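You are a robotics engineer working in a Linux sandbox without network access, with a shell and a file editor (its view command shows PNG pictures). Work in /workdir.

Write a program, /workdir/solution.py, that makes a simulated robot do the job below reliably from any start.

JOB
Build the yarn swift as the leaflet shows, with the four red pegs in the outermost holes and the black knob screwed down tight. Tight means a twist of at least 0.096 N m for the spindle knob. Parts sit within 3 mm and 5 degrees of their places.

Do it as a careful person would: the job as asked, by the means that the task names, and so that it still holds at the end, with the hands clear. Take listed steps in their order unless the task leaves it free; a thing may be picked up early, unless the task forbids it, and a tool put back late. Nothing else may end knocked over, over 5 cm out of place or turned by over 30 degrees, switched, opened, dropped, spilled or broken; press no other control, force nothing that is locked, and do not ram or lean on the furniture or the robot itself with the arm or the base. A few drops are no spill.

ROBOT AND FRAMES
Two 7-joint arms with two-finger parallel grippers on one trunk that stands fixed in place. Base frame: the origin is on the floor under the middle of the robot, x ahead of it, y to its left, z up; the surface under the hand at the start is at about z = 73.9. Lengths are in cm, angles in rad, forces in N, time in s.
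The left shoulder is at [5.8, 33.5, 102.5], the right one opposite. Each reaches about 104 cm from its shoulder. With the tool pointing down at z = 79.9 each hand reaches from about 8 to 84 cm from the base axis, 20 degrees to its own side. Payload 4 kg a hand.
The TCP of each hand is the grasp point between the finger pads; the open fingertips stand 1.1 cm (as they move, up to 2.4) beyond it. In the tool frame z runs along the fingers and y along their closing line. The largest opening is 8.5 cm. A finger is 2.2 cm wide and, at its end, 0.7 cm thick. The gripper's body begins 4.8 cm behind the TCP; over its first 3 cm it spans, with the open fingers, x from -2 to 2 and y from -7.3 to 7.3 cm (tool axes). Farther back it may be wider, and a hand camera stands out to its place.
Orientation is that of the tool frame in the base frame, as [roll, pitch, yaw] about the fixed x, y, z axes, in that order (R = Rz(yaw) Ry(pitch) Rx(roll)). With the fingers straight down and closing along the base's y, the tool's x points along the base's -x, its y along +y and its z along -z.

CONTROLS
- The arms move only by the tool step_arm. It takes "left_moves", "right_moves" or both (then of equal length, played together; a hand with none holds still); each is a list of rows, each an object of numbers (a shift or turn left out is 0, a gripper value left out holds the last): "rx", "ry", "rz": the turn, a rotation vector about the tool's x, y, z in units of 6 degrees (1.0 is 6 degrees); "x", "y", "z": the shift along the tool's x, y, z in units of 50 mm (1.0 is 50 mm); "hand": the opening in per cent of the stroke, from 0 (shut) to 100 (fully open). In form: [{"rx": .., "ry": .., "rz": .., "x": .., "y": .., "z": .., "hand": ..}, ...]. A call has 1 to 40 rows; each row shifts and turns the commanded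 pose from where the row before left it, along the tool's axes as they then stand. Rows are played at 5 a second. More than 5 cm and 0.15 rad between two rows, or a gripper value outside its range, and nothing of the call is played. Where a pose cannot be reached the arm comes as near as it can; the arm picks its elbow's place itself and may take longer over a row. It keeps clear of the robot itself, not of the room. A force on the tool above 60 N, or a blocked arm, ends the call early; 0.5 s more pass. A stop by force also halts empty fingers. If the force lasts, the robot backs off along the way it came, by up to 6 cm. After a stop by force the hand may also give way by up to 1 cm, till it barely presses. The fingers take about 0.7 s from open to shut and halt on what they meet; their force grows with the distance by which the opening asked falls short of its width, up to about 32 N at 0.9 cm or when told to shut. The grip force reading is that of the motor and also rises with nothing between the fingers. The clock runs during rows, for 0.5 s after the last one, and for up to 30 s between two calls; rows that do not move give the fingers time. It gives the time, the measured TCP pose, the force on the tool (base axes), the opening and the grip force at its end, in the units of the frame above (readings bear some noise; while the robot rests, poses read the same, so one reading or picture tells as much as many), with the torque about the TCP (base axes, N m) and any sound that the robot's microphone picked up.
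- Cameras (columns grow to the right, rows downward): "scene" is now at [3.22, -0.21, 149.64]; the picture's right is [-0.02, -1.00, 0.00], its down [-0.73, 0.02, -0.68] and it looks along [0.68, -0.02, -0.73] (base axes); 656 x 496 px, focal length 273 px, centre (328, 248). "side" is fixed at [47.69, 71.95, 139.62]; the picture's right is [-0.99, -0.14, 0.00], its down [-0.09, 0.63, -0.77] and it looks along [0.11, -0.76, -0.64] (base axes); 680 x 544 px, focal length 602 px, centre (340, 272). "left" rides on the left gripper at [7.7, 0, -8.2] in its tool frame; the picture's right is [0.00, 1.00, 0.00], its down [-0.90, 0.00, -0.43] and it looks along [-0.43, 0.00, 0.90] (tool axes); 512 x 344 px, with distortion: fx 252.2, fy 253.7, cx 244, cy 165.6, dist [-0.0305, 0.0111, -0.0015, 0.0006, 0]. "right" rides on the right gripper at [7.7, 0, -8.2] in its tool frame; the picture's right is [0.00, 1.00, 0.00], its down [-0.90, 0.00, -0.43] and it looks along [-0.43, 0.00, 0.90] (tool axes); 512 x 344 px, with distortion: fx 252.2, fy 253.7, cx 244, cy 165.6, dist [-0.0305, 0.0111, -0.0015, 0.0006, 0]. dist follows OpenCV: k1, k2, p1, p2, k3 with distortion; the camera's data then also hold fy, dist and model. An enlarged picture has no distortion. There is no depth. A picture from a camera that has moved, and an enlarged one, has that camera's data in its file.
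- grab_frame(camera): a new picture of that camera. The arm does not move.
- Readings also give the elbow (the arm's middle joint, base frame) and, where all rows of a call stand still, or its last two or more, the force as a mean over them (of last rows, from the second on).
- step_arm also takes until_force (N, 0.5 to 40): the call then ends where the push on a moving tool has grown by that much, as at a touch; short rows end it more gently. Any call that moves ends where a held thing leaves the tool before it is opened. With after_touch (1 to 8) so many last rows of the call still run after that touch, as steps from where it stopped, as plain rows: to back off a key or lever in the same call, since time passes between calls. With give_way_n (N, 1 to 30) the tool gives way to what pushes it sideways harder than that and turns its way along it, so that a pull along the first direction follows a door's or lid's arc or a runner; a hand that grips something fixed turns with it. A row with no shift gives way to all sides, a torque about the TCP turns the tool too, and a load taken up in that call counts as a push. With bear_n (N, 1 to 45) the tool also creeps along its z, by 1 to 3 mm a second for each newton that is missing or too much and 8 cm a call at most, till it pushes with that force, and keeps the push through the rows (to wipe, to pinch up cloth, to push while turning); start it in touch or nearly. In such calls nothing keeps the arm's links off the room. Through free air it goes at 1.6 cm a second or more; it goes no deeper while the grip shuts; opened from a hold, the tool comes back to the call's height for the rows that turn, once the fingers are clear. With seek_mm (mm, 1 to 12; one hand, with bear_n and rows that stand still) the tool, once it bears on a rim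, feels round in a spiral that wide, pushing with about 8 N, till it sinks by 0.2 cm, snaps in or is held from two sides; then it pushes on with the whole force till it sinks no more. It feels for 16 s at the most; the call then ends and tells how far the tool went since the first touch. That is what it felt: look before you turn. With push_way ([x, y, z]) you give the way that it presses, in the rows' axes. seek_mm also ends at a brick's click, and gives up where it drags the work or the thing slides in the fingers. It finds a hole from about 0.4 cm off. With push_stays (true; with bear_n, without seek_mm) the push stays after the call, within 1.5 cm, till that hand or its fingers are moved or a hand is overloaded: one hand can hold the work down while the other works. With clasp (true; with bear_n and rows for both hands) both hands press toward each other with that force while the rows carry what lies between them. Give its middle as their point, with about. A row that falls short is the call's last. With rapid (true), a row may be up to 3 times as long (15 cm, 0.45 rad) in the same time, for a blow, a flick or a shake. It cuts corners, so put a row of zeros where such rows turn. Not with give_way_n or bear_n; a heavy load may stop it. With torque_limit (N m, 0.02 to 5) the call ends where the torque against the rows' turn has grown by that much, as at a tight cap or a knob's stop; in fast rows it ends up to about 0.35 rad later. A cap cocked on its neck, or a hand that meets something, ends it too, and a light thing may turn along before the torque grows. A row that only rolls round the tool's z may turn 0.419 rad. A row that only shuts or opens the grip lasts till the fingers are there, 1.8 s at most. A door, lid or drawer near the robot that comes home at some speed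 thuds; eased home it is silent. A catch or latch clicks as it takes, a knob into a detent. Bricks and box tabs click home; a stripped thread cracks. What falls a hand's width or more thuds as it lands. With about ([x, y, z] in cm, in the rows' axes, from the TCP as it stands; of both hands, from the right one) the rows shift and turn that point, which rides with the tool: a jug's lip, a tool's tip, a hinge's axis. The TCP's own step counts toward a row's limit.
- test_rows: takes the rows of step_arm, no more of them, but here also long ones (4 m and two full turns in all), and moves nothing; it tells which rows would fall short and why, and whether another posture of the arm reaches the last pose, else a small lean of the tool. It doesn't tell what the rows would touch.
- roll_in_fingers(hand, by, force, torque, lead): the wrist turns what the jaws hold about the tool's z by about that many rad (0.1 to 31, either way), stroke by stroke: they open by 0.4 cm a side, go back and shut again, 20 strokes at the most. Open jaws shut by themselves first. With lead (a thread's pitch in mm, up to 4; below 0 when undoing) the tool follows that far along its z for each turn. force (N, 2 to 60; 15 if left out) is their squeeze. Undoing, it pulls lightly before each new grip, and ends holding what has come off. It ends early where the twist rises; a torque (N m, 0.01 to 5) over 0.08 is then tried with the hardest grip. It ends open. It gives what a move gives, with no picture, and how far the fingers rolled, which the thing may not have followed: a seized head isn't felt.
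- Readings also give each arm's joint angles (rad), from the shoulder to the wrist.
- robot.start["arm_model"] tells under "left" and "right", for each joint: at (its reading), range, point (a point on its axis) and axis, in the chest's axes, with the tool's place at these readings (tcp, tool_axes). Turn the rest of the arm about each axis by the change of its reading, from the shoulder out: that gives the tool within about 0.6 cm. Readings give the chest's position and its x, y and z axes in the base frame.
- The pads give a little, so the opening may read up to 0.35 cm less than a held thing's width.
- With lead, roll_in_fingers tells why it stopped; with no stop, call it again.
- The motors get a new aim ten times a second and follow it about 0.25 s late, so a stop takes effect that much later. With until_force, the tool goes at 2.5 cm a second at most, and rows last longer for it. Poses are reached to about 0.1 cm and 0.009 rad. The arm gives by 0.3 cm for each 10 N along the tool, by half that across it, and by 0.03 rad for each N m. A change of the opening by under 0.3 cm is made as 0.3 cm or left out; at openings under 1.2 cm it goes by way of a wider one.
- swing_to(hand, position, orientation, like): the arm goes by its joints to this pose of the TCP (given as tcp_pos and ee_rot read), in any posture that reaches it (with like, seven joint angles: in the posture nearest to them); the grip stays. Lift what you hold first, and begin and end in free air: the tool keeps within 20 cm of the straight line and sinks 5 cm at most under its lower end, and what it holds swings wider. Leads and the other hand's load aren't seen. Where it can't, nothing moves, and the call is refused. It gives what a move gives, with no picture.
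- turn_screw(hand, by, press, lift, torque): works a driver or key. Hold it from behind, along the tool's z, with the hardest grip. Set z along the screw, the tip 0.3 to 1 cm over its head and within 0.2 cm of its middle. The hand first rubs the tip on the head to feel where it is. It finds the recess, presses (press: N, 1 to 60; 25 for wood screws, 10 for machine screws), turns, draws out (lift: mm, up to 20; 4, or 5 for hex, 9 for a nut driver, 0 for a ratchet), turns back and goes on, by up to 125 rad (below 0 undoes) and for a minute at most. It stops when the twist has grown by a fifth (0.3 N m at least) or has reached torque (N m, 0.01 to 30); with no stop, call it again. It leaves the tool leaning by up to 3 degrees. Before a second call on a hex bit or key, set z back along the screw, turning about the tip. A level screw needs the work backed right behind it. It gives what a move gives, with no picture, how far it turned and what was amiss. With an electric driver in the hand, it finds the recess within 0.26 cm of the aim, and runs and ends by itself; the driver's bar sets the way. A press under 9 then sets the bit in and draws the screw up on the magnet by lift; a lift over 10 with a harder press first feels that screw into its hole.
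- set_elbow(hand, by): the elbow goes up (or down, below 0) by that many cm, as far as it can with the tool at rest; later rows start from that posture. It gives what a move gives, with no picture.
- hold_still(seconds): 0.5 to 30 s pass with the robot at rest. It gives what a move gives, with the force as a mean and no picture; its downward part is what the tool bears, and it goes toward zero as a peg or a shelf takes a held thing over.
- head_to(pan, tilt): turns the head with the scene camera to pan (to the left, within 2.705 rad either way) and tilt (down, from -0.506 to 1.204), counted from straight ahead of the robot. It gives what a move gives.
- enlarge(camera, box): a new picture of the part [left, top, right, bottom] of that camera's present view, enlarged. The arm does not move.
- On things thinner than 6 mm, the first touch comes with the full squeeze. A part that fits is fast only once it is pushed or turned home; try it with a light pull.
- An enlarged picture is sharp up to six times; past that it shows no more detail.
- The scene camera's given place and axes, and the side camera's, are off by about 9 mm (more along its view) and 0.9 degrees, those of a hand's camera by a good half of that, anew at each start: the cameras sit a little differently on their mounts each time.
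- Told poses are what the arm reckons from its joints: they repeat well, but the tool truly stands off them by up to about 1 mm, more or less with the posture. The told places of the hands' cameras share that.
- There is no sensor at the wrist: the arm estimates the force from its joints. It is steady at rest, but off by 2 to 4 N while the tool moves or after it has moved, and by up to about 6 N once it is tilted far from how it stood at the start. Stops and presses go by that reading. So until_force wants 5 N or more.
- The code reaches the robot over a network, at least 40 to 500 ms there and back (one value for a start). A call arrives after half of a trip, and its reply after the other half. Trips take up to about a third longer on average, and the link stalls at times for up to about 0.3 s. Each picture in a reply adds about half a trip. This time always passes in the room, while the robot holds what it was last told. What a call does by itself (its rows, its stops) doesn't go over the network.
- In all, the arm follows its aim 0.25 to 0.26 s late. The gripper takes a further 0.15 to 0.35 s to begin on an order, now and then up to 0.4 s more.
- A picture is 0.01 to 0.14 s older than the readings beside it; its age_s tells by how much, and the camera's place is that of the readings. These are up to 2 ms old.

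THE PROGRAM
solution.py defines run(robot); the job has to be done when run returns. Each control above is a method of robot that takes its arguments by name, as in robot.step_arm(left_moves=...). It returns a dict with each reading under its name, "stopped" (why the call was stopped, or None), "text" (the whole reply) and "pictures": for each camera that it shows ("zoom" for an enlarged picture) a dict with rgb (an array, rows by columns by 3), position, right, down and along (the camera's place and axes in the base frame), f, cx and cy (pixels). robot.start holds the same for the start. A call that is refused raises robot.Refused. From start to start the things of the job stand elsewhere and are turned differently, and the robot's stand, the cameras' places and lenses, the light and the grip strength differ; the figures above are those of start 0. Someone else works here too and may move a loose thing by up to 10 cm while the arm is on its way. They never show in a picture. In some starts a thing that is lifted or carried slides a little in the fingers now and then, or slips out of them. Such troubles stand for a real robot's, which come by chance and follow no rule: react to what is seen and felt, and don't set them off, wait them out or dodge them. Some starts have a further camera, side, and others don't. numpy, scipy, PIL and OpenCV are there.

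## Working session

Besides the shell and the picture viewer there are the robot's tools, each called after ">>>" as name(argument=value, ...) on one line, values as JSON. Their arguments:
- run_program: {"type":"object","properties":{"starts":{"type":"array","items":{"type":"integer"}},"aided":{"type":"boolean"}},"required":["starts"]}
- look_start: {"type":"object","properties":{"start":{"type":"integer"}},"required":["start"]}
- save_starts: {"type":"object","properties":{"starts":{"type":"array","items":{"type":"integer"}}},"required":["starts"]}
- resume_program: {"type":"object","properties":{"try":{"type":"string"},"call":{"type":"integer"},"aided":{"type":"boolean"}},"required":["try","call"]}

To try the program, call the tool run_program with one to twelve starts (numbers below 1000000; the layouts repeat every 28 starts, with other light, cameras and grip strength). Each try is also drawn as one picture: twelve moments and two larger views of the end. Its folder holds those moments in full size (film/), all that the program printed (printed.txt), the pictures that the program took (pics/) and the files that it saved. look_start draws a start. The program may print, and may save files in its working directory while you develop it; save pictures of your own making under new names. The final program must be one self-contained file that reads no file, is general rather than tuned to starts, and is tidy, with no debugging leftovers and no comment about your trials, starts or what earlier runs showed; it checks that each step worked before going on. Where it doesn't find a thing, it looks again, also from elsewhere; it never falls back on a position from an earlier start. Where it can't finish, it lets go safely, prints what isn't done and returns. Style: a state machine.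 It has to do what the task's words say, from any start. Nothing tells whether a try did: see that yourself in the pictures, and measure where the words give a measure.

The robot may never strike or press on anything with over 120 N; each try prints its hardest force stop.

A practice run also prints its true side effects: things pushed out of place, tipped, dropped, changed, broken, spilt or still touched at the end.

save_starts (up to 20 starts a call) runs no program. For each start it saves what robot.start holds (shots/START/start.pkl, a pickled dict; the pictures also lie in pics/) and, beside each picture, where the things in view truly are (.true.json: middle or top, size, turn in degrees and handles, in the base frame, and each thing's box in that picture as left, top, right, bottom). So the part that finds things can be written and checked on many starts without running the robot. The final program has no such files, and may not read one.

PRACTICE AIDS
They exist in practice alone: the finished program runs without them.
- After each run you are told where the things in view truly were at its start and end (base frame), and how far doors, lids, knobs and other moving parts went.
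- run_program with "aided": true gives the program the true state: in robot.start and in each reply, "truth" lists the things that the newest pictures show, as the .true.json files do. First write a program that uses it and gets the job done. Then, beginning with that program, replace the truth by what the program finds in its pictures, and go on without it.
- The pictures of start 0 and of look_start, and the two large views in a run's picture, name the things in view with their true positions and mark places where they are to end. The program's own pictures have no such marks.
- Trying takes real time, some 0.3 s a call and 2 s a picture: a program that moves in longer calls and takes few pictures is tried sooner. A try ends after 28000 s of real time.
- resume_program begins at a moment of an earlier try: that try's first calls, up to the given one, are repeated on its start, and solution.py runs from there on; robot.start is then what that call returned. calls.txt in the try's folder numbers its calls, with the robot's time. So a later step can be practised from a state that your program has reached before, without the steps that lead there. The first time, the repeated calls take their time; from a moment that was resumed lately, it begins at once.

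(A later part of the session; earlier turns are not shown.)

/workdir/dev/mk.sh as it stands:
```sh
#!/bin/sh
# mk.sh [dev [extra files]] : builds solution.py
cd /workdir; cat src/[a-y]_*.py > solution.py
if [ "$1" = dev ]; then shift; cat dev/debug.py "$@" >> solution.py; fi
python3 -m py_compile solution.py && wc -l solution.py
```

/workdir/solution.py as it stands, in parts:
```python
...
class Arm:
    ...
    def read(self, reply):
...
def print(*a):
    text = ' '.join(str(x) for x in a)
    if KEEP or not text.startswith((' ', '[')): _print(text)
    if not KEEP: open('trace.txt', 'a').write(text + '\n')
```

```bash
cd /workdir && cat src/k_job.py
```

```text
# ---------------------------------------------------------------- the job

MAT_HEIGHT = 74.5  # a first guess, until the hand cameras have measured it
KNOB_TORQUES = (0.15, 0.15, 0.15, 0.15, 0.11)  # N m for each bout of turning; less at last, if the foot turns along
HEADROOM = 19  # at this height over the mat a hand is clear of all parts
MOST_ENTRIES, MOST_STEPS, MOST_SETBACKS = 7, 40, 25


class State(enum.Enum):
    CALIBRATE, SURVEY, CHOOSE, FETCH, LINE_UP, INSERT, SEAT, VERIFY, TIGHTEN, END = range(10)
    DETOUR, PUSH, TURN_OVER, SET_DOWN, RIGHT_PEG, RECOVER = range(10, 16)


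class Builder:
    """The state machine: each state is the method of its name, which returns the next state."""

    def __init__(self, robot):
        self.robot, self.head = robot, Camera(robot, "scene")
        self.arms = [Arm(robot, "left"), Arm(robot, "right")]
        self.scene, self.calibrated = Scene(None), False
        self.arm, self.name = self.arms[0], "foot"  # the hand at work and its part
        self.spot = None  # that part's goal on the mat, if it is not to go on its seat yet
        self.unchecked, self.checked = set(), set()  # seats that need a close look, and that have just had one
        self.fetches, self.entries = 0, 0  # tries at bringing that part, and at getting it into its seat
        self.watcher, self.steps, self.setbacks = None, 0, 0

    def run(self):
        state = State.CALIBRATE
        while state is not State.END and self.setbacks <= MOST_SETBACKS and self.steps <= MOST_STEPS:
            try:
                state = getattr(self, state.name.lower())()
            except (Setback, self.robot.Refused) as trouble:
                print(f"{state.name.lower()}: {trouble}")
                state, self.setbacks = State.RECOVER, self.setbacks + 1
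        self.stand_down()
        undone = [f"seating the {name}" for name in self.scene.waiting()]
        undone += [] if self.scene.tight else ["tightening the knob"]
        print("Not done: " + ", ".join(undone) if undone else "The yarn swift is built.")

    # ------------------------------------------------------------ states

    def calibrate(self):
        """Measures the cameras' errors, the kit's scale and the mat's height on the two arms of the kit."""
        self.rest()
        self.robot.head_to(pan=(0.0, 0.15, -0.15)[self.setbacks % 3], tilt=(0.85, 0.65)[self.setbacks % 2])
        self.head.error = np.eye(4)
        whole = self.head.look()
        self.scene = Scene(Tray(whole, MAT_HEIGHT))
        rough = [bar.at(pose(whole.on_plane(whole.project(bar.place), MAT_HEIGHT), turn(UP * bar.heading)))
                 for bar in self.bars_from_afar(whole)]
        bars = [self.calibrate_arm(arm, bar) for arm, bar in zip(self.arms, rough)]
        scale, height = np.mean([(bar.scale, bar.place[2]) for bar in bars], axis=0)
        self.scene.scale = scale
        self.rest()
        whole = self.head.look()
        calibrate_head(whole, self.bars_from_afar(whole), bars)
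        self.scene, self.calibrated = Scene(Tray(whole, height), scale, bars), True
        return State.SURVEY

    def survey(self):
        """With the hands clear, looks whether all is as it was left, and searches for what is missing."""
        self.rest()
        whole = self.head.look()
        with contextlib.suppress(Setback):  # a tray that is partly hidden is taken to be where it was
            self.scene.note_tray(Tray(whole, self.scene.tray.centre[2]))
        if "pale" in self.scene.seated:
            self.find_cross(whole)
        else:
            self.confirm("foot")
            self.look_for(["foot"], self.head, whole)
        scene, tray = self.scene, self.scene.tray
        for name in SEATS:
            if name not in self.unchecked | self.checked:
                self.confirm(name)
        if self.unchecked and "foot" in scene.loose:
            self.arm, self.name, self.spot = self.arms[self.setbacks % 2], min(self.unchecked), None
            return State.VERIFY
        self.look_for(scene.missing(), self.head, whole)
        across, swing = tray.half[1] * level(tray.heading + np.pi / 2), (0, 50, -50, 100, -100)[self.setbacks % 5]
        for arm, side in itertools.product(self.arms, (0.15, 0.75)):
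            if scene.missing() and self.aim(arm, tray.centre + arm.sign * side * across, swing * DEG, -25 * DEG, 38):
                self.look_for(scene.missing(), arm.camera, arm.camera.look())
        self.rest()
        if scene.missing():
            raise Setback("not found: " + ", ".join(scene.missing()))
        return State.CHOOSE

    def choose(self):
        """Settles the next step, in the leaflet's order."""
        scene, foot, self.spot = self.scene, self.scene.loose["foot"], None
        cocked = [name for name in scene.waiting() if name in self.checked and kind_of(name) == "peg"]
        self.steps, self.checked = self.steps + 1, set()
        if cocked:
            self.name, self.unchecked = cocked[0], set(cocked)
            return State.RIGHT_PEG
        if not scene.seated:
            spot = best_spot(self.arms, scene.tray, foot, scene.things("foot"))
            if length(spot - foot.place) > 1 or not foot.upright:
                self.name, self.spot = "foot", foot.at(pose(spot))
                return State.FETCH
        if "knob" in scene.seated and not scene.tight:
            self.name = "knob"
            return State.TIGHTEN
        if not scene.waiting():
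            return State.END
        self.name = scene.waiting()[0]
        if self.name == "pale":
            scene.cross_heading = best_cross(self.arms, scene.tray, foot.place, scene.scale, scene.things())[1]
        if kind_of(self.name) == "peg":
            self.pair_peg_and_hole()
        return State.FETCH if self.route().way() else State.DETOUR

    def detour(self):
        """Looks closely at a part that no hand can take straight to its seat, and settles how to get it there."""
        part = self.scene.loose[self.name]
        self.arm = self.nearest_arm(part.middle)
        for swing, lean in ((0, -20), (60, -10), (-60, -10), (0, -40)):
            if (self.aim(self.arm, part.middle, swing * DEG, lean * DEG, 28)
                    and self.arm.camera.look().shows(part.shape, self.scene.things(self.name)).mean() > 0.5):
                self.sight()
                break
        self.rest()
        if self.route().way():
            return State.FETCH
        self.spot = self.route().stopover()
        return State.FETCH if self.spot else State.PUSH

    def push(self):
        """Makes room round a part that no hand can take: turns the cross, or slides the part away."""
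        push = self.route().push(self.steps)
        self.arm, stances = push.stroke(self.arms)
        self.arm.grip(0)
        self.travel(self.arm, stances[0].shifted(UP * 4))
        self.reach_for(stances[0])
        self.scene = push.scenes[-1]
        self.arm.move(*stances, stances[-2], step=0.35, touch=12)
        self.travel(self.arm, self.arm.stance.shifted(UP * 7))
        return State.SURVEY

    def fetch(self):
        """Goes over the part, looks until it is seen to keep still, and takes it."""
        self.fetches, self.entries = self.fetches + 1, 0
        for _ in range(6):
            before = self.scene.loose[self.name]
            self.arm, grasp = self.best_grasp()
            self.arm.grip(opening_for(before))
            self.travel(self.arm, grasp.shifted(UP * 7))
            part = self.sight()
            turned = min(nearest(part.headings() - grasp.heading, 0), key=abs)
            if length(part.middle - before.middle) < 0.3 and abs(turned) < 0.2 and part.axis @ before.axis > 0.98:
                break
        else:
            raise Setback(f"the {self.name} does not keep still")
        arm = self.arm
        place = part.middle + turn(UP * turned) @ (grasp.place - before.middle)
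        self.reach_for(Stance(place, grasp.heading + turned, grasp.lean))
        if isinstance(part, Bar):  # a grip would not tell that an arm was moved along its length
            sure(fit(part, [arm.camera.look()], [0.2] * 3, [DEG] * 3, hidden_by=self.scene.things(self.name)))
        arm.take(part)
        self.scene.forget(self.name)
        arm.check_load()
        if part.kind == "peg" and part.upright:
            self.gauge_tilt()
        return State.TURN_OVER if part.overturned else State.SET_DOWN if self.spot else State.LINE_UP

    def turn_over(self):
        """Passes an overturned arm of the kit to the other hand, which takes it from another side."""
        giver, taker, self.spot = self.arm, self.free_arm(), None
        meeting = np.array([60.0, 0.0, self.scene.tray.centre[2] + HEADROOM])
        self.travel(giver, giver.stance.at_least(meeting[2] - 6))
        self.travel(giver, Stance(meeting, np.pi, giver.stance.lean))
        self.measure_load()
        along, bank = giver.held.pose[:3, 0], giver.sign * (45 if abs(giver.load.axis[1]) > 0.7 else 90) * DEG
        spin = turn(-AHEAD * bank) @ turn(np.cross(along, AHEAD * np.sign(along[0])))
        giver.move(Stance.of(pose(meeting, spin @ giver.tool[:3, :3]), np.pi))
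        grasp = Stance(giver.held.middle - AHEAD * BAR_GRIP, np.pi, 0.0, bank)
        grasp = grasp.advanced(GRIPS[self.name][2] - fingertip(BAR_WIDTH))
        taker.grip(opening_for(giver.load) + 1)
        taker.move(grasp.advanced(-14), step=4.0)
        taker.move(grasp, step=0.5, touch=12)
        taker.take(giver.held)
        self.arm, other = (taker, giver) if taker.holds() else (giver, taker)
        other.load = None
        other.grip(opening_for(self.arm.load))
        other.move(other.stance.advanced(-14))
        self.rest(but=self.arm)
        self.arm.move(Stance(meeting, np.pi - self.arm.sign * np.pi / 2, 0.0))
        view = self.head.look(self.arm.held.shape)
        self.arm.held = sure(settle(self.arm.held, [view], 0.3, self.arm.camera.hidden_by))
        if self.arm.held.overturned:
            raise Setback(f"the {self.name} arm is not yet right side up")
        return State.LINE_UP

    def set_down(self):
        """Carries the load to its spot on the mat and lets go."""
        self.travel(self.arm, self.best_placing())
        with contextlib.suppress(Setback):  # a load that is not seen clearly is set down as it was reckoned
            self.measure_load()
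        stance = self.best_placing()
        self.travel(self.arm, stance)
        self.arm.move(stance, step=0.3, touch=8)
        self.let_go()
        self.sight()
        self.fetches = 0
        return State.SURVEY

    def line_up(self):
        """Carries the load to its seat and, seen from above and from the side, holds it just over the mouth."""
        self.entries += 1
        if self.entries > MOST_ENTRIES:
            raise Setback(f"the {self.name} does not go in")
        arm, stance = self.arm, self.best_placing()
        over = stance.shifted(UP * (SEATS[self.name].depth + 1.2))
        self.travel(arm, self.clear_of_hole(over) if arm.load.kind == "peg" else over)
        self.watcher = watcher = self.post_watcher()
        watcher.agree_on(self.measure(watcher.base))
        for gap in (1.2, 0.35):
            goal = self.goal()
            stance = Planner.placing(arm, arm.load, goal.moved(watcher.mouth - goal.place), stance.heading)
            arm.move(stance.at_least(arm.stance.place[2]), stance.shifted(UP * gap), step=0.7)
            watcher.follow()
        if arm.load.kind == "peg":
            arm.align(watcher.axis)
            watcher.follow()
        other_aim = 0.06 * level(self.entries * np.pi / 2) * (self.entries > 2)
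        for _ in range(10):
            if arm.trim(watcher.aside + other_aim):
                watcher.follow()
        return State.INSERT

    def insert(self):
        """Lowers the load a millimetre at a time until it is seen to go in; from a rim it backs off."""
        watcher = self.watcher
        lowered, step = watcher.entered, 0.1
        while step > 0 or lowered > -0.3:
            self.arm.nudge(-UP * step)
            watcher.follow()
            lowered += step
            if watcher.entered > 0.3:
                return State.SEAT
            if watcher.pressed > 0.06 or lowered - watcher.entered > 0.3:
                step = -0.2
        return State.LINE_UP

    def seat(self):
        """Sets the load home and lets go."""
        depth = SEATS[self.name].depth * self.scene.scale
        if self.arm.load.kind != "peg":
            self.slide_down_spindle(depth)
        elif not self.sink_peg(depth):
            return State.LINE_UP
        self.unchecked.add(self.name)
        self.let_go()
        self.fetches = 0
        return State.VERIFY

    def verify(self):
        """Looks closely whether a part sits on its seat."""
        scene, name, goal = self.scene, self.name, self.goal()
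        height = self.post_watcher().height_of(goal)
        self.unchecked.remove(name)
        if height < np.inf:
            self.checked.add(name)
            scene.forget(name)
            scene.loose[name] = goal.moved(UP * height)
        elif goal.kind == "peg":
            scene.forget(name)
        if height > 0.25:
            raise Setback(f"the {name} is not seated")
        scene.note_seated(name)
        return State.SURVEY

    def right_peg(self):
        """Nearly shuts the fingers round a peg that is cocked in its hole, so that it stands up and drops home."""
        scene, seat, peg = self.scene, SEATS[self.name], self.scene.loose[self.name]
        self.arm = arm = self.nearest_arm(peg.place)
        planner, wanted = self.planner(peg), arm.inward(peg.place) + (0, 60, -60)[self.steps % 3] * DEG
        grasp = min((planner.grasp(arm, heading, lean, peg) for heading in peg.headings() for lean in LEANS),
                    key=lambda grasp: planner.strain(arm, grasp, wanted) + 5 * abs(grasp.heading - wanted))
        arm.grip(opening_for(peg) + 1)
        self.travel(arm, grasp.shifted(UP * 7))
        bar = sure(fit(scene.part(seat.base), [arm.camera.look()], (0.4, 0.4, 0.2), [DEG] * 3, about=peg.place,
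                       hidden_by=scene.things(seat.base)))
        self.reach_for(grasp.shifted((seat.mouth(bar) - peg.place) * (1, 1, 0)))
        arm.grip(*[GRIPS["peg"][1] * peg.scale + 0.2] * 6, opening_for(peg))
        self.travel(arm, arm.stance.shifted(UP * 8))
        return State.VERIFY

    def tighten(self):
        """Screws the knob down until the twist rises, and looks whether it went down."""
        scene = self.scene
        self.arm = arm = self.nearest_arm(self.goal().place)

        def grasp():
            return self.planner(self.goal()).grasp(arm, arm.inward(self.goal().place), 0, self.goal())

        self.rest(but=arm)
        arm.grip(opening_for(self.goal()))
        self.travel(arm, grasp().shifted(UP * 5))
        scene.loose["foot"] = sure(settle(scene.loose["foot"], [arm.camera.look()], 0.4, scene.things("foot"), 0.1))
        self.reach_for(grasp())
        for torque in KNOB_TORQUES:
< truncated lines 305-342 >
...trouble:
            print(f"The hands may not be clear: {trouble}")

    # ------------------------------------------------------------ choosing

    def goal(self):
        """The part at work, posed where it is to go."""
        return self.spot or self.scene.goal(self.name)

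    def free_arm(self):
        return self.arms[self.arm is self.arms[0]]

    def nearest_arm(self, point):
        return min(self.arms, key=lambda arm: arm.span(point))

    def planner(self, part):
        return Planner(self.scene.obstacles(self.name), part)

    def route(self):
        return Route(self.arms, self.scene, self.name, self.spot)

    def placings(self, goal):
        return self.planner(goal).placings(self.arm, self.arm.load, goal, self.arm.stance.heading)

    def best_grasp(self):
        """The best way to take the part; another one each time once that has failed twice."""
        way = self.route().way(skip=3 * max(0, self.fetches - 2) % 10)
        if not way:
            raise Setback(f"no hand can take the {self.name} where it is to go")
        self.rest(but=way[0])
        return way

    def best_placing(self):
        for _, stance in self.placings(self.goal())[:8]:
            if self.arm.can_pass(stance.shifted(UP * 6), stance):
                return stance
        raise Setback(f"the hand cannot set the {self.name} down")

    def clear_of_hole(self, over):
        """A stance beyond the hole, in which the peg does not hide it from the hand's camera."""
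        arm, rim = self.arm, self.goal().world(ring(1.1, TENON, 12))
        for ahead in np.arange(1.5 + 6 * abs(over.lean), 14):
            stance = over.shifted(1.3 * UP + ahead * level(over.heading))
            if not arm.load.hides(arm.mount[:3, 3], carried(np.linalg.inv(stance.tool), rim)).any():
                break
        return stance

    def pair_peg_and_hole(self):
        """Takes the farther hole of an arm first, so that no peg is reached over, and the easiest peg for it."""
        scene, loose, waiting = self.scene, self.scene.loose, self.scene.waiting()
        arm = self.nearest_arm(loose[self.name].place)
        holes = [name for name in waiting if SEATS[name].base == SEATS[self.name].base]
        self.name = max(holes, key=lambda name: arm.span(scene.on_seat(name).place))
        peg = min(waiting, key=lambda name: Route(self.arms, scene, name, self.goal()).cost())
        loose[self.name], loose[peg] = loose[peg], loose[self.name]

    # ------------------------------------------------------------ moving

    def travel(self, arm, goal):
        """Goes up, across and down, no higher than things on the way require; stays clear above the goal."""
        hand = np.vstack([gripper_skin(arm.opening)] + ([arm.load.shape] if arm.load else []))
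        margin, obstacles = 1.2 if isinstance(arm.load, Turned) else 2.2, self.scene.obstacles()

        def clear_height(stance):
            rise = obstacles.rise(carried(stance.tool, hand), margin)
            return stance.place[2] + rise if rise else 0

        height = max(map(clear_height, [arm.stance, *arm.stance.way_to(goal, 1.5, 0.07)]))
        if arm.load and height > arm.stance.place[2]:
            arm.move(arm.stance.at_least(min(height, arm.stance.place[2] + 2)), step=0.15)
        legs = arm.raised(arm.stance, height), arm.raised(goal, height), goal.at_least(clear_height(goal))
        for stance, touch in zip(legs, (None, None, 12 if arm.load else None)):
            if length(np.subtract(stance.tool, arm.tool)).max() > 0.1:
                arm.move(stance, step=2.5 if arm.load else 4.0, touch=touch)

    def reach_for(self, grasp):
        arm = self.arm
        arm.move(grasp.at_least(arm.stance.place[2] - 1), grasp, step=0.5, touch=12)
        if length(arm.stance.place - grasp.place) > 0.5:
            raise Setback(f"the hand met something above the {self.name}")

    def slide_down_spindle(self, depth):
        """Goes down, and a little to each side where the load catches on the end of the thread."""
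        arm = self.arm
        home = arm.stance.shifted(UP * (self.watcher.entered - depth))
        for attempt in range(12):
            there = home.shifted(0.1 * level(attempt * 135 * DEG) * (attempt > 0))
            caught = arm.move(there.at_least(arm.stance.place[2] - 0.1), there, step=0.5, touch=8 + attempt)
            if not caught or arm.stance.place[2] - home.place[2] < (0.12 if attempt < 3 else 0.3):
                return
        raise Setback(f"the {self.name} sticks on the spindle")

    def sink_peg(self, depth):
        """Lowers a peg in line with its hole till it just bears on the level arm; False if it does not get there."""
        watcher, slack = self.watcher, 0.07
        for _ in range(45):
            gap, pressed = depth - watcher.entered, watcher.pressed
            slack += 0.012 * (pressed > 0.04)
            if pressed > -0.1 and gap < (slack if pressed > 0.04 else -0.1):
                self.arm.nudge(UP * 0.1 * (pressed > 0.06))
                return True
            if watcher.entered < 0.1:
                break
            step = -0.1 if pressed > 0.15 else 0.2 if gap - pressed > 0.25 else 0.1
            aside = watcher.aside * (pressed > 0.04 or length(watcher.aside) > 0.06) / 2
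            self.arm.align(watcher.axis, aside - UP * step)
            watcher.follow()
        return False

    def put_down(self):
        """Lowers the load, if it is still there, onto whatever is under it, and lets go."""
        arm = self.arm
        if arm.holds():
            drop = (arm.held.shape[:, 2] - self.scene.obstacles().ground(arm.held.shape)).min()
            arm.play(arm.rows([arm.stance.shifted(-UP * max(drop, 0))], 0.5, 0.13), touch=8)
        self.let_go()

    def let_go(self):
        """Opens the fingers and rises off the part."""
        self.scene.loose[self.name] = self.arm.held
        self.arm.release()
        self.travel(self.arm, self.arm.stance.shifted(UP * 8))

    def rest(self, but=None):
        mat = self.scene.tray.centre[2] if self.scene.tray else MAT_HEIGHT
        for arm in self.arms:
            if arm is not but and length(arm.stance.place - arm.rest.place) > 3:
                arm.retire(mat + HEADROOM)

    def aim(self, arm, point, swing, lean, distance):
        """Points the hand's camera at a point from well above all parts; False if the arm cannot."""
        heading, height = arm.inward(point) + swing, self.scene.tray.centre[2] + (HEADROOM if self.calibrated else 13)
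        stances = (arm.standing(point - tool_axes(heading, lean) @ carried(arm.mount, UP * distance), heading, lean)
                   .at_least(height) for lean in np.arange(lean, 1, 2 * DEG))
        stance = next((stance for stance in stances if arm.bend(stance) > arm.LEAST_BEND), None)
        self.rest(but=arm)
        if not (stance and arm.reaches(stance, 0) and arm.can_pass(stance)):
            return False
        arm.move(stance, step=4.0)
        return True

    def post_watcher(self):
        """Sends the free hand to where it sees the seat from the side, across the line of the other's sight."""
        arm, seat, scene = self.arm, SEATS[self.name], self.scene
        free, mouth = self.free_arm(), seat.mouth(scene.part(seat.base))
        stances = lookouts(free, mouth, arm.stance.heading, scene.tray, scene.things(self.name))
        stance = next(filter(free.can_pass, stances[:12]), None)
        if not stance:
            raise Setback(f"the {free.side} hand finds no place to watch from")
        free.grip(WIDE_OPEN)
        self.travel(free, stance)
        return Watcher(free.camera, arm, scene, self.name)

    # ------------------------------------------------------------ looking

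    def bars_from_afar(self, whole):
        """The two bars as they fit the uncalibrated head's pictures, from left to right."""
        bars = []
        for kind in ("pale", "dark"):
            for middle, heading in patches(kind, whole, self.scene.tray, [], 3):
                bar = Bar(kind, pose(middle - UP * PATCHES[kind][2], turn(UP * heading)), self.scene.scale)
                view = self.head.look(bar.shape)
                bar = fit_whole_bar(bar, view, (0.7, 0.7, 2.5), view.frame[:3, :3])
                if bar.quality > SURE:
                    bars.append(bar)
                    break
            else:
                raise Setback(f"the {kind} arm is not in sight")
        return sorted(bars, key=lambda bar: -bar.place[1])

    def calibrate_arm(self, arm, rough):
        """Looks at a bar from several sides, which gives the camera's error and the bar's place and scale."""
        arm.camera.error = np.eye(4)
        self.aim(arm, rough.middle, nearest(rough.heading + np.pi / 2 - arm.inward(rough.middle), 0, np.pi),
                 -20 * DEG, 38)
        view = arm.camera.look()
        first = sure(fit_whole_bar(rough, view, (0.8, 1.5, 1.3), rough.pose[:3, :3]))
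        seen = [Edges(first, view, ()).match(0.06)]
        bar = first = first.at(pose(first.place, turn(UP * first.heading)))
        end = min(Bar.holes[[1, 4]], key=lambda hole: abs(arm.span(bar.world(hole)) - 45))
        for point, swing, lean in ((end, 0, -35), (end, -100, 0), (end, 0, 12), (end, 100, 0), (end * 0, 0, -15)):
            if self.aim(arm, bar.world(point), swing * DEG, lean * DEG, 23):
                view = arm.camera.look(around(bar.world(point), 5))
                sighting = fit(bar, [view], (0.8, 0.8, 1), np.array([0.7, 0.7, 1.5]) * DEG, about=bar.world(point))
                if sighting.quality > SURE:
                    seen.append(Edges(sighting, view, ()).match(0.06))
                    bar = calibrate_hand(arm.camera, seen, first)
        if len(seen) < 5 or bar.quality < 0.7:
            raise Setback(f"the {arm.side} camera's views of the {bar.kind} arm do not agree")
        return bar

    def confirm(self, name):
        """Looks with the head whether a loose part is still there, or whether a peg stands in its hole."""
        scene = self.scene
        if name in scene.loose or kind_of(name) == "peg" and scene.tight:
            part, others = scene.loose.get(name) or scene.on_seat(name), scene.things(name)
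            view = self.head.look(part.shape)
            seen = settle(part, [view], 0.5, others, 0.2 if name in scene.loose else 0.5)
            if seen.quality < SURE:
                if name in scene.seated:
                    self.unchecked.add(name)
                elif view.shows(part.shape, others).mean() > 0.4:
                    scene.forget(name)
            elif name not in scene.loose:
                scene.note_seated(name)
            elif length(seen.middle - part.middle) > 0.6:
                scene.loose[name] = scene.tray.surfaced(seen, view.eye)

    def find_cross(self, whole):
        """Looks with the head where the swift stands, how its arms have turned, and whether the dark one is tipped."""
        hub = self.scene.part("pale").place

        def sighting(scene, name, shift, tilt):
            bar, view = scene.part(name), self.head.look(scene.part("pale").world(ring(BAR_LENGTH / 2, BAR_HEIGHT)))
            return fit(bar, [view], (shift, shift / 2, 0.25), np.array(tilt) * DEG, bar.pose[:3, :3],
                       hidden_by=scene.things(name))

        def guesses():
            yield hub, self.scene.cross_heading, 0.5
            for spot, heading in patches("pale", whole, self.scene.tray, [], 3):
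                yield hub, heading, 0.5
                yield whole.on_plane(whole.project(spot), hub[2] + BAR_HEIGHT), heading, 2.0

        pale = sure(likeliest(sighting(self.scene.with_cross(place, heading), "pale", shift, (0.5, 1, 3))
                              for place, heading, shift in guesses()))
        self.scene = self.scene.with_cross(pale.place, pale.heading)
        if self.scene.tight:
            dark = sighting(self.scene, "dark", 0.4, (0.3, 2.5, 1))
            self.scene.dark_tip = -np.arcsin(dark.pose[2, 0]) if dark.quality > SURE else self.scene.dark_tip

    def look_for(self, names, camera, whole):
        scene = self.scene
        for name in names:
            if name in scene.missing():
                part = search(camera, whole, kind_of(name), scene)
                scene.loose.update({name: part} if part else {})
        scene.note_block()

    def sight(self):
        """Measures the part at work from where the hand stands, and follows it if it was moved."""
        scene, camera = self.scene, self.arm.camera
        part = scene.loose.pop(self.name)
        views = [camera.look(), camera.look(part.close_up)]
        seen = settle(part, views, 0.6, scene.things(), 0.5)
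        if seen.quality < SURE:
            seen = search(camera, views[0], part.kind, scene)
        if not seen:
            scene.doubted.append(part.middle)
            raise Setback(f"the {self.name} is not where it was")
        scene.loose[self.name] = scene.tray.surfaced(seen, views[0].eye)
        return scene.loose[self.name]

    def sight_load(self, tries=3):
        """The load as the hand's own camera sees it, and the views."""
        arm, held = self.arm, self.arm.held
        views = [arm.camera.look(), arm.camera.look(held.world(held.focus))]
        tipped = 1 if held.kind in ("collar", "knob") else 4
        return sure(likeliest(fit(held, views, (0.25 * play, 0.1, 0.3 * play),
                                  np.array([0.5, tipped * play, 0.7]) * DEG, arm.tool[:3, :3],
                                  arm.stance.place, self.scene.things(), tries) for play in (1, 3))), views

    def gauge_tilt(self):
        """Just lifts a peg that stood plumb, and learns from it by how much the camera misjudges its tilt."""
        arm = self.arm
        arm.move(arm.stance.shifted(UP * 1.5), step=0.15)
        with contextlib.suppress(Setback):  # nothing is learnt from a peg that has slid already
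            spin = np.cross(self.sight_load(tries=0)[0].axis, arm.held.axis)
            arm.tilt_error = spin @ arm.tool[:3, :3] if length(spin) < CLEAR_TILT else None

    def measure_load(self):
        """Measures how the load sits in the fingers; returns the views."""
        arm, (seen, views) = self.arm, self.sight_load()
        if arm.tilt_error is not None:
            seen = seen.moved(spin=turn(arm.tool[:3, :3] @ arm.tilt_error), about=seen.world(UP * TENON))
        arm.note_load(seen, arm.FINEST_TILT)
        return views

    def measure(self, base):
        """Measures the load and, in the same pictures, the base that it is to go on; returns the base."""
        seat = SEATS[self.name]
        views = [*self.measure_load(), self.arm.camera.look(around(seat.mouth(base), 2))]
        tilt = np.array([0.3, 0.3, 1]) * DEG * isinstance(base, Bar)
        return sure(fit(base, views, (0.4, 0.4, 0.15), tilt, about=seat.mouth(base),
                        hidden_by=[self.arm.held, *self.scene.things(seat.base)]))


def run(robot):
    Builder(robot).run()
```

```bash
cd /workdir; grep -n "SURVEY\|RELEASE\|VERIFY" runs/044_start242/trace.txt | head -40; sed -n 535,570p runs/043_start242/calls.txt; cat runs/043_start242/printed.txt
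```

```text
15:[52] t=78.7 SURVEY foot left
44:[112] t=141.3 VERIFY collar left
49:[116] t=141.3 SURVEY collar left
73:[184] t=212.7 VERIFY pale left
78:[188] t=212.7 SURVEY pale left
103:[256] t=289.8 VERIFY dark left
108:[260] t=289.8 SURVEY dark left
131:[325] t=363.0 VERIFY knob right
136:[329] t=363.0 SURVEY knob right
149:[358] t=628.6 SURVEY knob left
184:[454] t=723.8 VERIFY peg 1 left
189:[458] t=723.8 SURVEY peg 1 left
232:[558] t=821.5 VERIFY peg 2 left
237:[562] t=821.5 SURVEY peg 2 left
275:[667] t=925.7 VERIFY peg 3 left
280:[671] t=925.7 SURVEY peg 3 left
315:[762] t=1017.3 VERIFY peg 4 left
320:[766] t=1017.3 SURVEY peg 4 left
535 807.1 s step_arm
536 807.2 s enlarge
537 807.4 s enlarge
538 809.0 s step_arm
539 809.2 s enlarge
540 809.4 s enlarge
541 811.0 s step_arm
542 811.1 s enlarge
543 811.3 s enlarge
544 812.9 s step_arm
545 815.4 s step_arm
546 817.2 s step_arm
547 817.4 s test_rows
548 817.5 s enlarge
549 817.7 s enlarge
550 818.2 s enlarge
551 819.8 s step_arm
552 819.9 s test_rows
553 824.3 s step_arm
554 826.2 s step_arm
555 826.3 s test_rows
556 830.2 s step_arm
557 830.3 s enlarge
558 831.1 s enlarge
559 831.5 s enlarge
560 831.9 s enlarge
561 832.2 s enlarge
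562 832.5 s enlarge
563 832.9 s test_rows
564 837.5 s step_arm
565 839.0 s step_arm
566 839.1 s enlarge
567 839.3 s enlarge
568 839.8 s enlarge
569 842.0 s hold_still
570 843.5 s step_arm
verify: the peg 1 is not seated
fetch: the peg 1 is not where it was
survey: not found: peg 1
line_up: the dark is not seen clearly
verify: the peg 2 is not seated
survey: not found: peg 4
survey: not found: peg 4
survey: not found: peg 4
survey: not found: peg 4
survey: not found: peg 4
survey: not found: peg 4
survey: not found: peg 4
survey: not found: peg 4
survey: not found: peg 4
survey: not found: peg 4
survey: not found: peg 4
survey: not found: peg 4
survey: not found: peg 4
survey: not found: peg 4
survey: not found: peg 4
survey: not found: peg 4
survey: not found: peg 4
survey: not found: peg 4
survey: not found: peg 4
survey: not found: peg 4
survey: not found: peg 4
Not done: seating the peg 1, seating the peg 2, seating the peg 3, seating the peg 4
```

```bash
cd /workdir && sed -n 300,345p src/k_job.py && python3 dev/res.py 044_start242 562 survey && dev/mk.sh dev dev/_resume.py
```

```text
        arm.grip(opening_for(self.goal()))
        self.travel(arm, grasp().shifted(UP * 5))
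        scene.loose["foot"] = sure(settle(scene.loose["foot"], [arm.camera.look()], 0.4, scene.things("foot"), 0.1))
        self.reach_for(grasp())
        for torque in KNOB_TORQUES:
            stopped = arm.read(self.robot.roll_in_fingers(hand=arm.side, by=31, force=15, torque=torque,
                                                          lead=10 * THREAD_PITCH))["stopped"]
            if stopped:
                break
        self.travel(arm, grasp().shifted(UP * 8))
        height = self.post_watcher().height_of(self.goal())
        if not height < 0.25:
            scene.forget("knob")
        if not (height < -THREAD_LENGTH / 2 and "twist" in (stopped or "")):
            raise Setback("the knob is not tight")
        scene.tight = True
        return State.SURVEY

    def recover(self):
        """After a setback: sets a load down, or notes its loss, and begins anew from what is seen."""
        arm = self.arm
        arm.wait(1.5)
        self.rest(but=arm)
        if arm.load and not self.spot:
            if arm.holds():
                self.spot = next(filter(self.placings, self.scene.spots(self.name, arm.held.place)), None)
                if self.spot:
                    return State.SET_DOWN
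            elif length((arm.held.place - self.goal().place)[:2]) < 1.5:
                self.unchecked.add(self.name)
        if arm.load:
            self.put_down()
            if self.name not in self.unchecked:
                self.scene.forget(self.name)
        return State.SURVEY if self.calibrated else State.CALIBRATE

    def stand_down(self):
        """Sets down whatever is still held and takes the hands clear."""
        try:
            if self.arm.load:
                self.put_down()
            self.rest()
        except (Setback, self.robot.Refused) as trouble:
            print(f"The hands may not be clear: {trouble}")

    # ------------------------------------------------------------ choosing
(562, 'survey')
2365 solution.py
```

>>> resume_program(try="043_start242", call=556, aided=true)

```text
start 242: the program ran to its end; ended at 1360 s after 579 calls; force stops 0; side effects: none; picture: runs/045_start242/film.png
truly, at the start (base frame, cm): swift foot middle [70.6, 16.8, 77.3], turned -78.0 degrees; bearing collar middle [77.2, -4.8, 74.6], turned -54.0 degrees; pale swift arm middle [49.1, 31.2, 74.7], turned -78.0 degrees; dark swift arm middle [63.0, -3.9, 74.7], turned -78.0 degrees; red swift peg middle [61.2, 50.0, 78.3], turned -78.0 degrees; red swift peg middle [66.8, 51.2, 78.3], turned -78.0 degrees; red swift peg middle [62.4, 44.4, 78.3], turned -78.0 degrees; red swift peg middle [68.0, 45.6, 78.3], turned -78.0 degrees; spindle knob middle [80.7, -11.5, 75.2], turned -160.0 degrees; green project tray middle [64.8, 15.5, 74.2], turned -78.0 degrees
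truly, at the end (base frame, cm): swift foot middle [70.6, 16.7, 77.3], turned -85.0 degrees; bearing collar middle [70.6, 16.7, 76.9], turned -63.0 degrees; pale swift arm middle [70.6, 16.8, 78.5], turned -40.0 degrees; dark swift arm middle [70.6, 16.8, 78.5], turned 50.0 degrees; red swift peg middle [82.9, 31.4, 82.4], turned -68.0 degrees; red swift peg middle [58.3, 2.1, 82.4], turned -80.0 degrees; red swift peg middle [55.9, 29.1, 82.4], turned -98.0 degrees; red swift peg middle [85.2, 4.5, 82.4], turned -76.0 degrees; spindle knob middle [70.6, 16.7, 80.9], turned -133.0 degrees
verify: the peg 1 is not seated
verify: the peg 2 is not seated
The yarn swift is built.
```

```bash
cd /workdir && head -90 runs/045_start242/trace.txt | cut -c1-200
```

```text
[1] t=0 SURVEY peg 2 left
   [3] #0 sighting s pale q0.99 moved [-0.02 -0.05  0.03] err [-0.05  0.14 -0.01] tilt 0.5/0 dyaw 0.0
   [4] #1 sighting s dark q0.95 moved [-0.1 -0.1 -0. ] err [-0.02  0.1  -0.03] tilt 0.5/0 dyaw 0.6
   [5] #2 confirm s peg q0.40 moved [-0.36  1.24  0.22] err [-0.16  0.63  0.06] tilt 0.0/9
[8] t=0 VERIFY peg 1 left
   [13] #6 __init__ r dark q0.93 moved [-0.08 -0.01 -0.04] err [-0.01  0.16 -0.07] tilt 0.7/0 dyaw 0.4
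   watcher 53 cm, -30 deg
   [14] #7 height_of r peg q0.79 moved [-0.17  0.1   0.44] err [-0.1  -0.45  0.16] tilt 2.1/9
   => height over seat 0.44
verify: the peg 1 is not seated
[14] t=839.4 RECOVER peg 1 left
[18] t=848.7 SURVEY peg 1 left
   [20] #8 sighting s pale q0.99 moved [-0.02 -0.05  0.02] err [-0.05  0.14 -0.01] tilt 0.5/0 dyaw 0.0
   [21] #9 sighting s dark q0.95 moved [-0.09 -0.08 -0.  ] err [-0.03  0.1  -0.03] tilt 0.5/0 dyaw 0.6
[24] t=848.7 CHOOSE peg 1 left
[24] t=848.7 RIGHT_PEG peg 1 left
   [28] #13 right_peg l dark q0.90 moved [-0.06  0.07 -0.15] err [ 0.01  0.25 -0.18] tilt 0.7/0 dyaw 0.4
[32] t=869.6 VERIFY peg 1 left
   [33] test_rows: right hand would fall short: row 8 (row 8: the arm would meet the other arm; short by 6.2 cm and 0.279 rad; no clear posture reach
   [38] #14 __init__ r dark q0.95 moved [-0.05  0.23 -0.05] err [-0.08  0.31 -0.08] tilt 3.2/4 dyaw -0.2
   watcher 53 cm, -60 deg
   [39] #15 height_of r peg q0.88 moved [-0.    0.04  0.06] err [-0.01  0.26  0.04] tilt 3.3/4
   => height over seat 0.06
[39] t=876.0 SURVEY peg 1 left
   [47] #16 sighting s pale q0.99 moved [-0.01 -0.02  0.03] err [-0.04  0.07  0.  ] tilt 0.5/0 dyaw 0.1
   [48] #17 sighting s dark q0.94 moved [ 0.05 -0.    0.03] err [ 0.01  0.08 -0.  ] tilt 3.0/4 dyaw 0.4
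   [49] #18 confirm s peg q0.01 moved [ 0.   -0.13 -0.  ] err [ 0.89 -9.18  8.66] tilt 0.0/90
[51] t=889.0 VERIFY peg 2 right
   [57] #21 __init__ l dark q0.97 moved [-0.05 -0.07  0.  ] err [-0.05  0.05 -0.03] tilt 3.5/4 dyaw 0.4
   watcher 38 cm, 0 deg
   [58] #22 height_of l peg q0.39 moved [ 0.2  -0.08  0.5 ] err [ 1.18 -9.24  9.34] tilt 3.5/90
   => height over seat inf
verify: the peg 2 is not seated
[58] t=898.5 RECOVER peg 2 right
[62] t=907.2 SURVEY peg 2 right
   [64] #23 sighting s pale q0.99 moved [-0.01 -0.02  0.03] err [-0.04  0.07  0.  ] tilt 0.5/0 dyaw 0.1
   [65] #24 sighting s dark q0.93 moved [ 0.01 -0.05  0.03] err [ 0.01  0.07 -0.  ] tilt 3.0/4 dyaw 0.4
   [66] #25 confirm s peg q0.00 moved [0. 0. 0.] err [ 0.89 -9.05  8.67] tilt 0.0/90
   [69] #30 candidates s peg q0.94 moved [ 0.01 -0.57  0.03] err [-0.07  0.01  0.01] tilt 90.6/90
[69] t=907.2 CHOOSE peg 2 right
[70] t=907.2 FETCH peg 2 right
   grasp left [66.91 51.56 78.54] h-37 l-15
   [76] #31 sight l peg q0.93 moved [-0.32 -0.24  0.13] err [-0.11  0.09 -0.13] tilt 0.0/0
   grasp left [66.59 51.32 78.68] h-37 l-15
   [81] #32 sight l peg q0.90 moved [-0.01 -0.   -0.  ] err [-0.12  0.09 -0.13] tilt 0.0/0
   [86] #33 sight_load l peg q0.89 moved [0.01 0.03 0.03] err [-0.09  0.05 -0.14] tilt 0.0/0
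[86] t=931.6 LINE_UP peg 2 left
   placing [58.27  2.31 84.03] h11 l-15
   [95] #34 __init__ r dark q0.85 moved [-0.12  0.01  0.08] err [-0.12  0.13  0.05] tilt 3.7/4 dyaw 0.6
   watcher 38 cm, 0 deg
   [97] #35 sight_load l peg q0.84 moved [0.04 0.04 0.04] err [-0.11  0.09 -0.1 ] tilt 0.1/0
   [98] #36 measure l dark q0.94 moved [ 0.04 -0.04 -0.11] err [-0.09  0.09 -0.06] tilt 3.7/4 dyaw 0.3
   [101] #39 way [ 0.04 -0.04 -1.34] tcpz 86.69 pressed -1.35 tip [ 0.5 -0. ] q[0.94 0.9 ]
   [104] #41 way [ 0.01 -0.   -0.34] tcpz 85.68 pressed -1.35 tip [-0.4  0.2] q[0.95 0.98]
   [107] #43 way [-0.01 -0.06 -0.32] tcpz 85.65 pressed -1.35 tip [-0.9 -3. ] q[0.94 0.94]
   [110] #45 way [ 0.01 -0.03 -0.32] tcpz 85.66 pressed -1.35 tip [-0.6 -2.3] q[0.95 0.88]
   [113] #47 way [-0.    0.04 -0.3 ] tcpz 85.66 pressed -1.35 tip [-0.8 -1.8] q[0.94 0.95]
   [116] #49 way [ 0.01 -0.03 -0.32] tcpz 85.64 pressed -1.34 tip [-0.6 -2.3] q[0.94 0.88]
   [119] #51 way [-0.    0.02 -0.31] tcpz 85.64 pressed -1.34 tip [-0.8 -1.8] q[0.94 0.93]
[119] t=965.1 INSERT peg 2 left
   [122] #53 way [ 0.    0.   -0.22] tcpz 85.55 pressed -1.34 tip [-0.8 -1.8] q[0.94 0.84]
   [125] #55 way [-0.   -0.01 -0.12] tcpz 85.46 pressed -1.34 tip [-0.8 -1.9] q[0.94 0.86]
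   [128] #57 way [-0.   -0.02 -0.03] tcpz 85.34 pressed -1.34 tip [-0.8 -1.8] q[0.95 0.94]
   [131] #59 way [-0.01 -0.01  0.08] tcpz 85.24 pressed -1.34 tip [-0.7 -1.9] q[0.96 0.94]
   [134] #61 way [ 0.01  0.05 -0.13] tcpz 85.13 pressed -1.02 tip [-0.8 -1.8] q[0.96 0.93]
   [137] #63 way [ 0.02  0.04 -0.34] tcpz 85.36 pressed -1.03 tip [-0.7 -1.9] q[0.97 0.92]
   [140] #65 way [ 0.02 -0.   -0.53] tcpz 85.55 pressed -1.02 tip [-0.8 -1.9] q[0.96 0.96]
   [143] #67 way [ 0.02 -0.01 -0.73] tcpz 85.75 pressed -1.02 tip [-0.8 -1.8] q[0.95 0.95]
[143] t=980.9 LINE_UP peg 2 left
   placing [58.25  2.35 83.94] h11 l-15
   [149] #68 __init__ r dark q0.83 moved [-0.13 -0.01  0.05] err [-0.13  0.1   0.02] tilt 2.9/3 dyaw 0.6
   watcher 38 cm, 0 deg
   [151] #69 sight_load l peg q0.85 moved [ 0.02  0.08 -0.07] err [-0.09  0.15 -0.08] tilt 0.3/1
   [152] #70 measure l dark q0.95 moved [ 0.03  0.02 -0.1 ] err [-0.09  0.12 -0.08] tilt 2.9/3 dyaw 0.3
   [155] #73 way [ 0.01 -0.05 -1.28] tcpz 86.32 pressed -1.06 tip [ 0.2 -0.1] q[0.84 0.95]
   [158] #76 way [ 0.03  0.03 -0.33] tcpz 85.37 pressed -1.07 tip [ 0.2 -0.1] q[0.84 0.94]
   [161] #79 way [-0.01 -0.01 -0.34] tcpz 85.35 pressed -1.07 tip [-1.  -2.1] q[0.83 0.94]
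[161] t=994.3 INSERT peg 2 left
   [164] #82 way [-0.01 -0.01 -0.23] tcpz 85.27 pressed -1.06 tip [-1. -2.] q[0.84 0.89]
   [167] #84 way [-0.   -0.04 -0.15] tcpz 85.18 pressed -1.05 tip [-1.  -2.1] q[0.93 0.85]
   [170] #86 way [ 0.09 -0.02 -0.07] tcpz 85.08 pressed -1.05 tip [-1.  -2.1] q[0.96 0.97]
   [173] #88 way [ 0.09 -0.    0.05] tcpz 84.95 pressed -1.04 tip [-1.  -2.1] q[0.97 0.95]
   [176] #90 way [ 0.1   0.02 -0.22] tcpz 84.86 pressed -0.68 tip [-1.  -2.1] q[0.94 0.85]
   [179] #92 way [ 0.09  0.03 -0.39] tcpz 85.06 pressed -0.68 tip [-1.  -2.1] q[0.94 0.96]
   [182] #94 way [ 0.09  0.03 -0.59] tcpz 85.25 pressed -0.68 tip [-1.  -2.1] q[0.94 0.92]
   [185] #96 way [ 0.1   0.02 -0.78] tcpz 85.45 pressed -0.68 tip [-1.  -2.1] q[0.95 0.96]
[185] t=1010.3 LINE_UP peg 2 left
   placing [58.28  2.33 83.93] h11 l-15
   [191] #97 __init__ r dark q0.88 moved [0.24 0.33 0.07] err [0.24 0.45 0.04] tilt 1.3/2 dyaw -0.1
   watcher 38 cm, -0 deg
```

View /workdir/runs/045_start242/film.png

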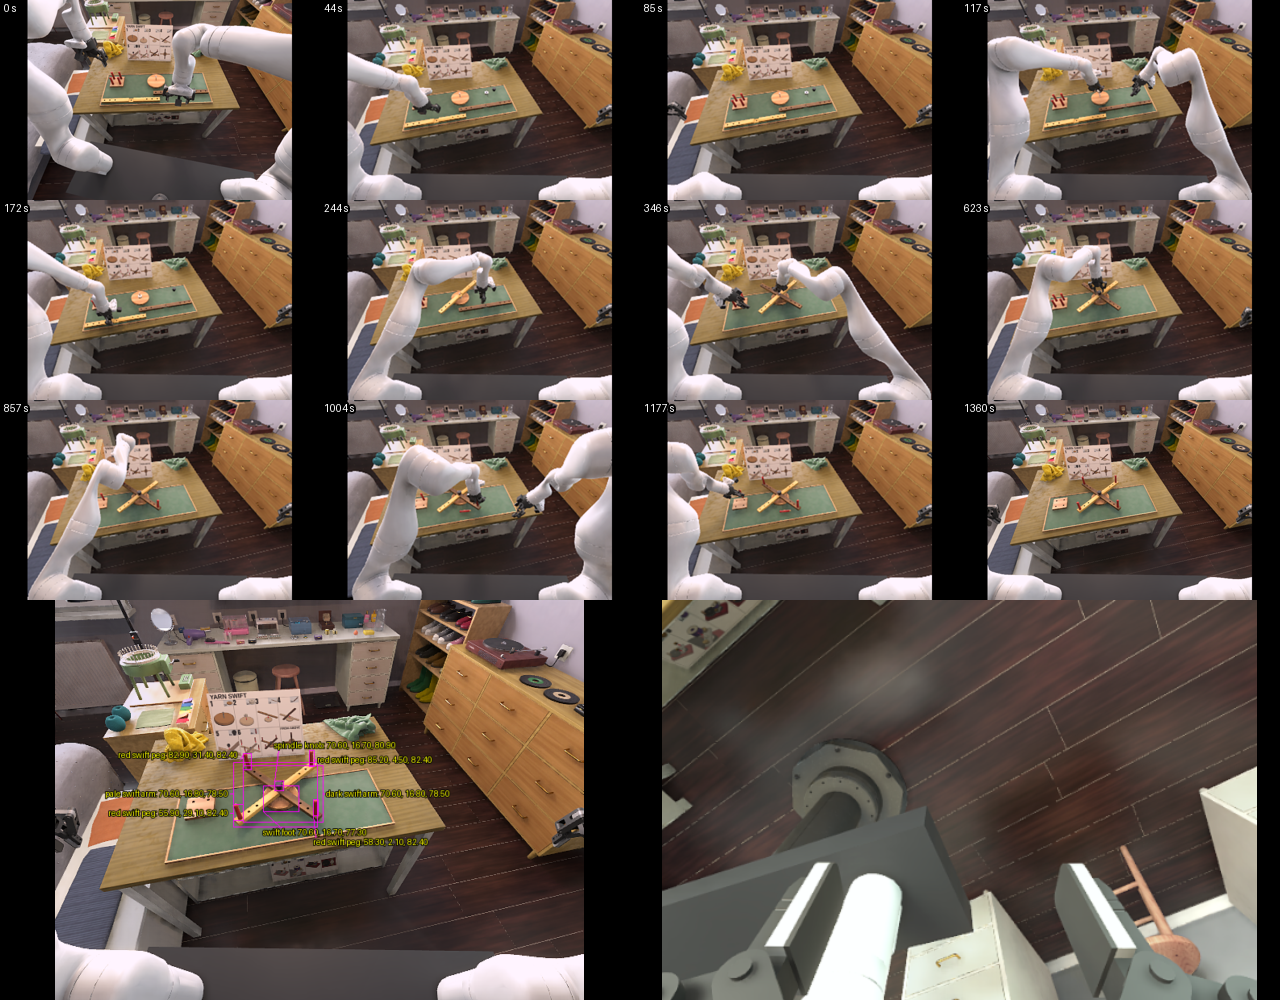

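```bash
cd /workdir && dev/mk.sh && awk 'length>120{print FILENAME": "FNR}' solution.py; python3 -m pyflakes solution.py 2>&1 | head; grep -n -i "open(\|pickle\|truth\|debug\|start [0-9]\|trial\|todo" solution.py; python3 - <<'E'
import ast,re,collections
src=open('/workdir/solution.py').read()
t=ast.parse(src)
names=set()
for n in ast.walk(t):
    if isinstance(n,(ast.FunctionDef,ast.ClassDef)): names.add(n.name)
    if isinstance(n,ast.Name) and isinstance(n.ctx,ast.Store): names.add(n.id)
    if isinstance(n,ast.Attribute) and isinstance(n.ctx,ast.Store): names.add(n.attr)
    if isinstance(n,ast.arg): names.add(n.arg)
    if isinstance(n,(ast.Import,ast.ImportFrom)):
        for a in n.names: names.add(a.asname or a.name)
c=collections.Counter(re.findall(r'\w+',src))
print([n for n in names if c[n]<2])
E
sed -n 1,60p solution.py
```

```text
2244 solution.py
python3.13: No module named pyflakes
491:    def support(self, motions, trials, coarseness):
492:        """How well each trial, a mix of the outline's motions, lays it on edges of the right direction."""
501:        total, stride = np.zeros(len(trials)), len(bins) // 100 + 1
503:            pixels = self.view.project(self.world[index] + trials @ motions[:, index])
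545:    trials = (grid * coarseness / sizes) @ ways.T
546:    score = sum(edges.support(motion, trials, coarseness * 1.2) for edges, motion in zip(outlines, motions))
549:        best.append(trials[score.argmax()] * spread)
576:            def errors(trial):
577:                there = moved(trial)
611:        def errors(trial):
612:            there = adjusted(trial)
['insert', 'calibrate', 'recover', 'turn_over', 'verify', 'line_up', 'survey', 'choose', 'right_peg', 'fetch', 'set_down', 'detour', 'tighten']
"""Builds the yarn swift: collar, pale arm, dark arm, knob, then the four pegs.

The head camera finds the parts; the hand cameras, calibrated on the arms of
the kit, measure them closely by fitting their outlines to the pictures.  Each
pick and each placement is planned for reach and clearance and then checked.
Lengths are in cm and angles in rad; a pose is a 4 x 4 matrix in the base frame.
"""
import contextlib
import copy
import enum
import itertools
import math
from typing import NamedTuple

import cv2
import numpy as np
from scipy.spatial import ConvexHull
from scipy.spatial.transform import Rotation

DEG = np.pi / 180
AHEAD, _, UP = np.eye(3)


class Setback(Exception):
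    """A step did not work; the robot looks round anew and takes it up again."""


# ---------------------------------------------------------------- geometry

def turn(vector):
    return cv2.Rodrigues(np.asarray(vector, float))[0]


def turn_vector(axes):
    return Rotation.from_matrix(axes).as_rotvec()


def pose(place=(0, 0, 0), axes=np.eye(3)):
    matrix = np.eye(4)
    matrix[:3, :3], matrix[:3, 3] = axes, place
    return matrix


def carried(matrix, points):
    return np.asarray(points) @ matrix[:3, :3].T + matrix[:3, 3]


def seen_from(frame, placed):
    return np.linalg.inv(frame) @ placed


def level(angle):
    return np.array([np.cos(angle), np.sin(angle), 0.0])


def bearing(vector):
    return np.arctan2(vector[1], vector[0])


def tipping(axis, heading):
```

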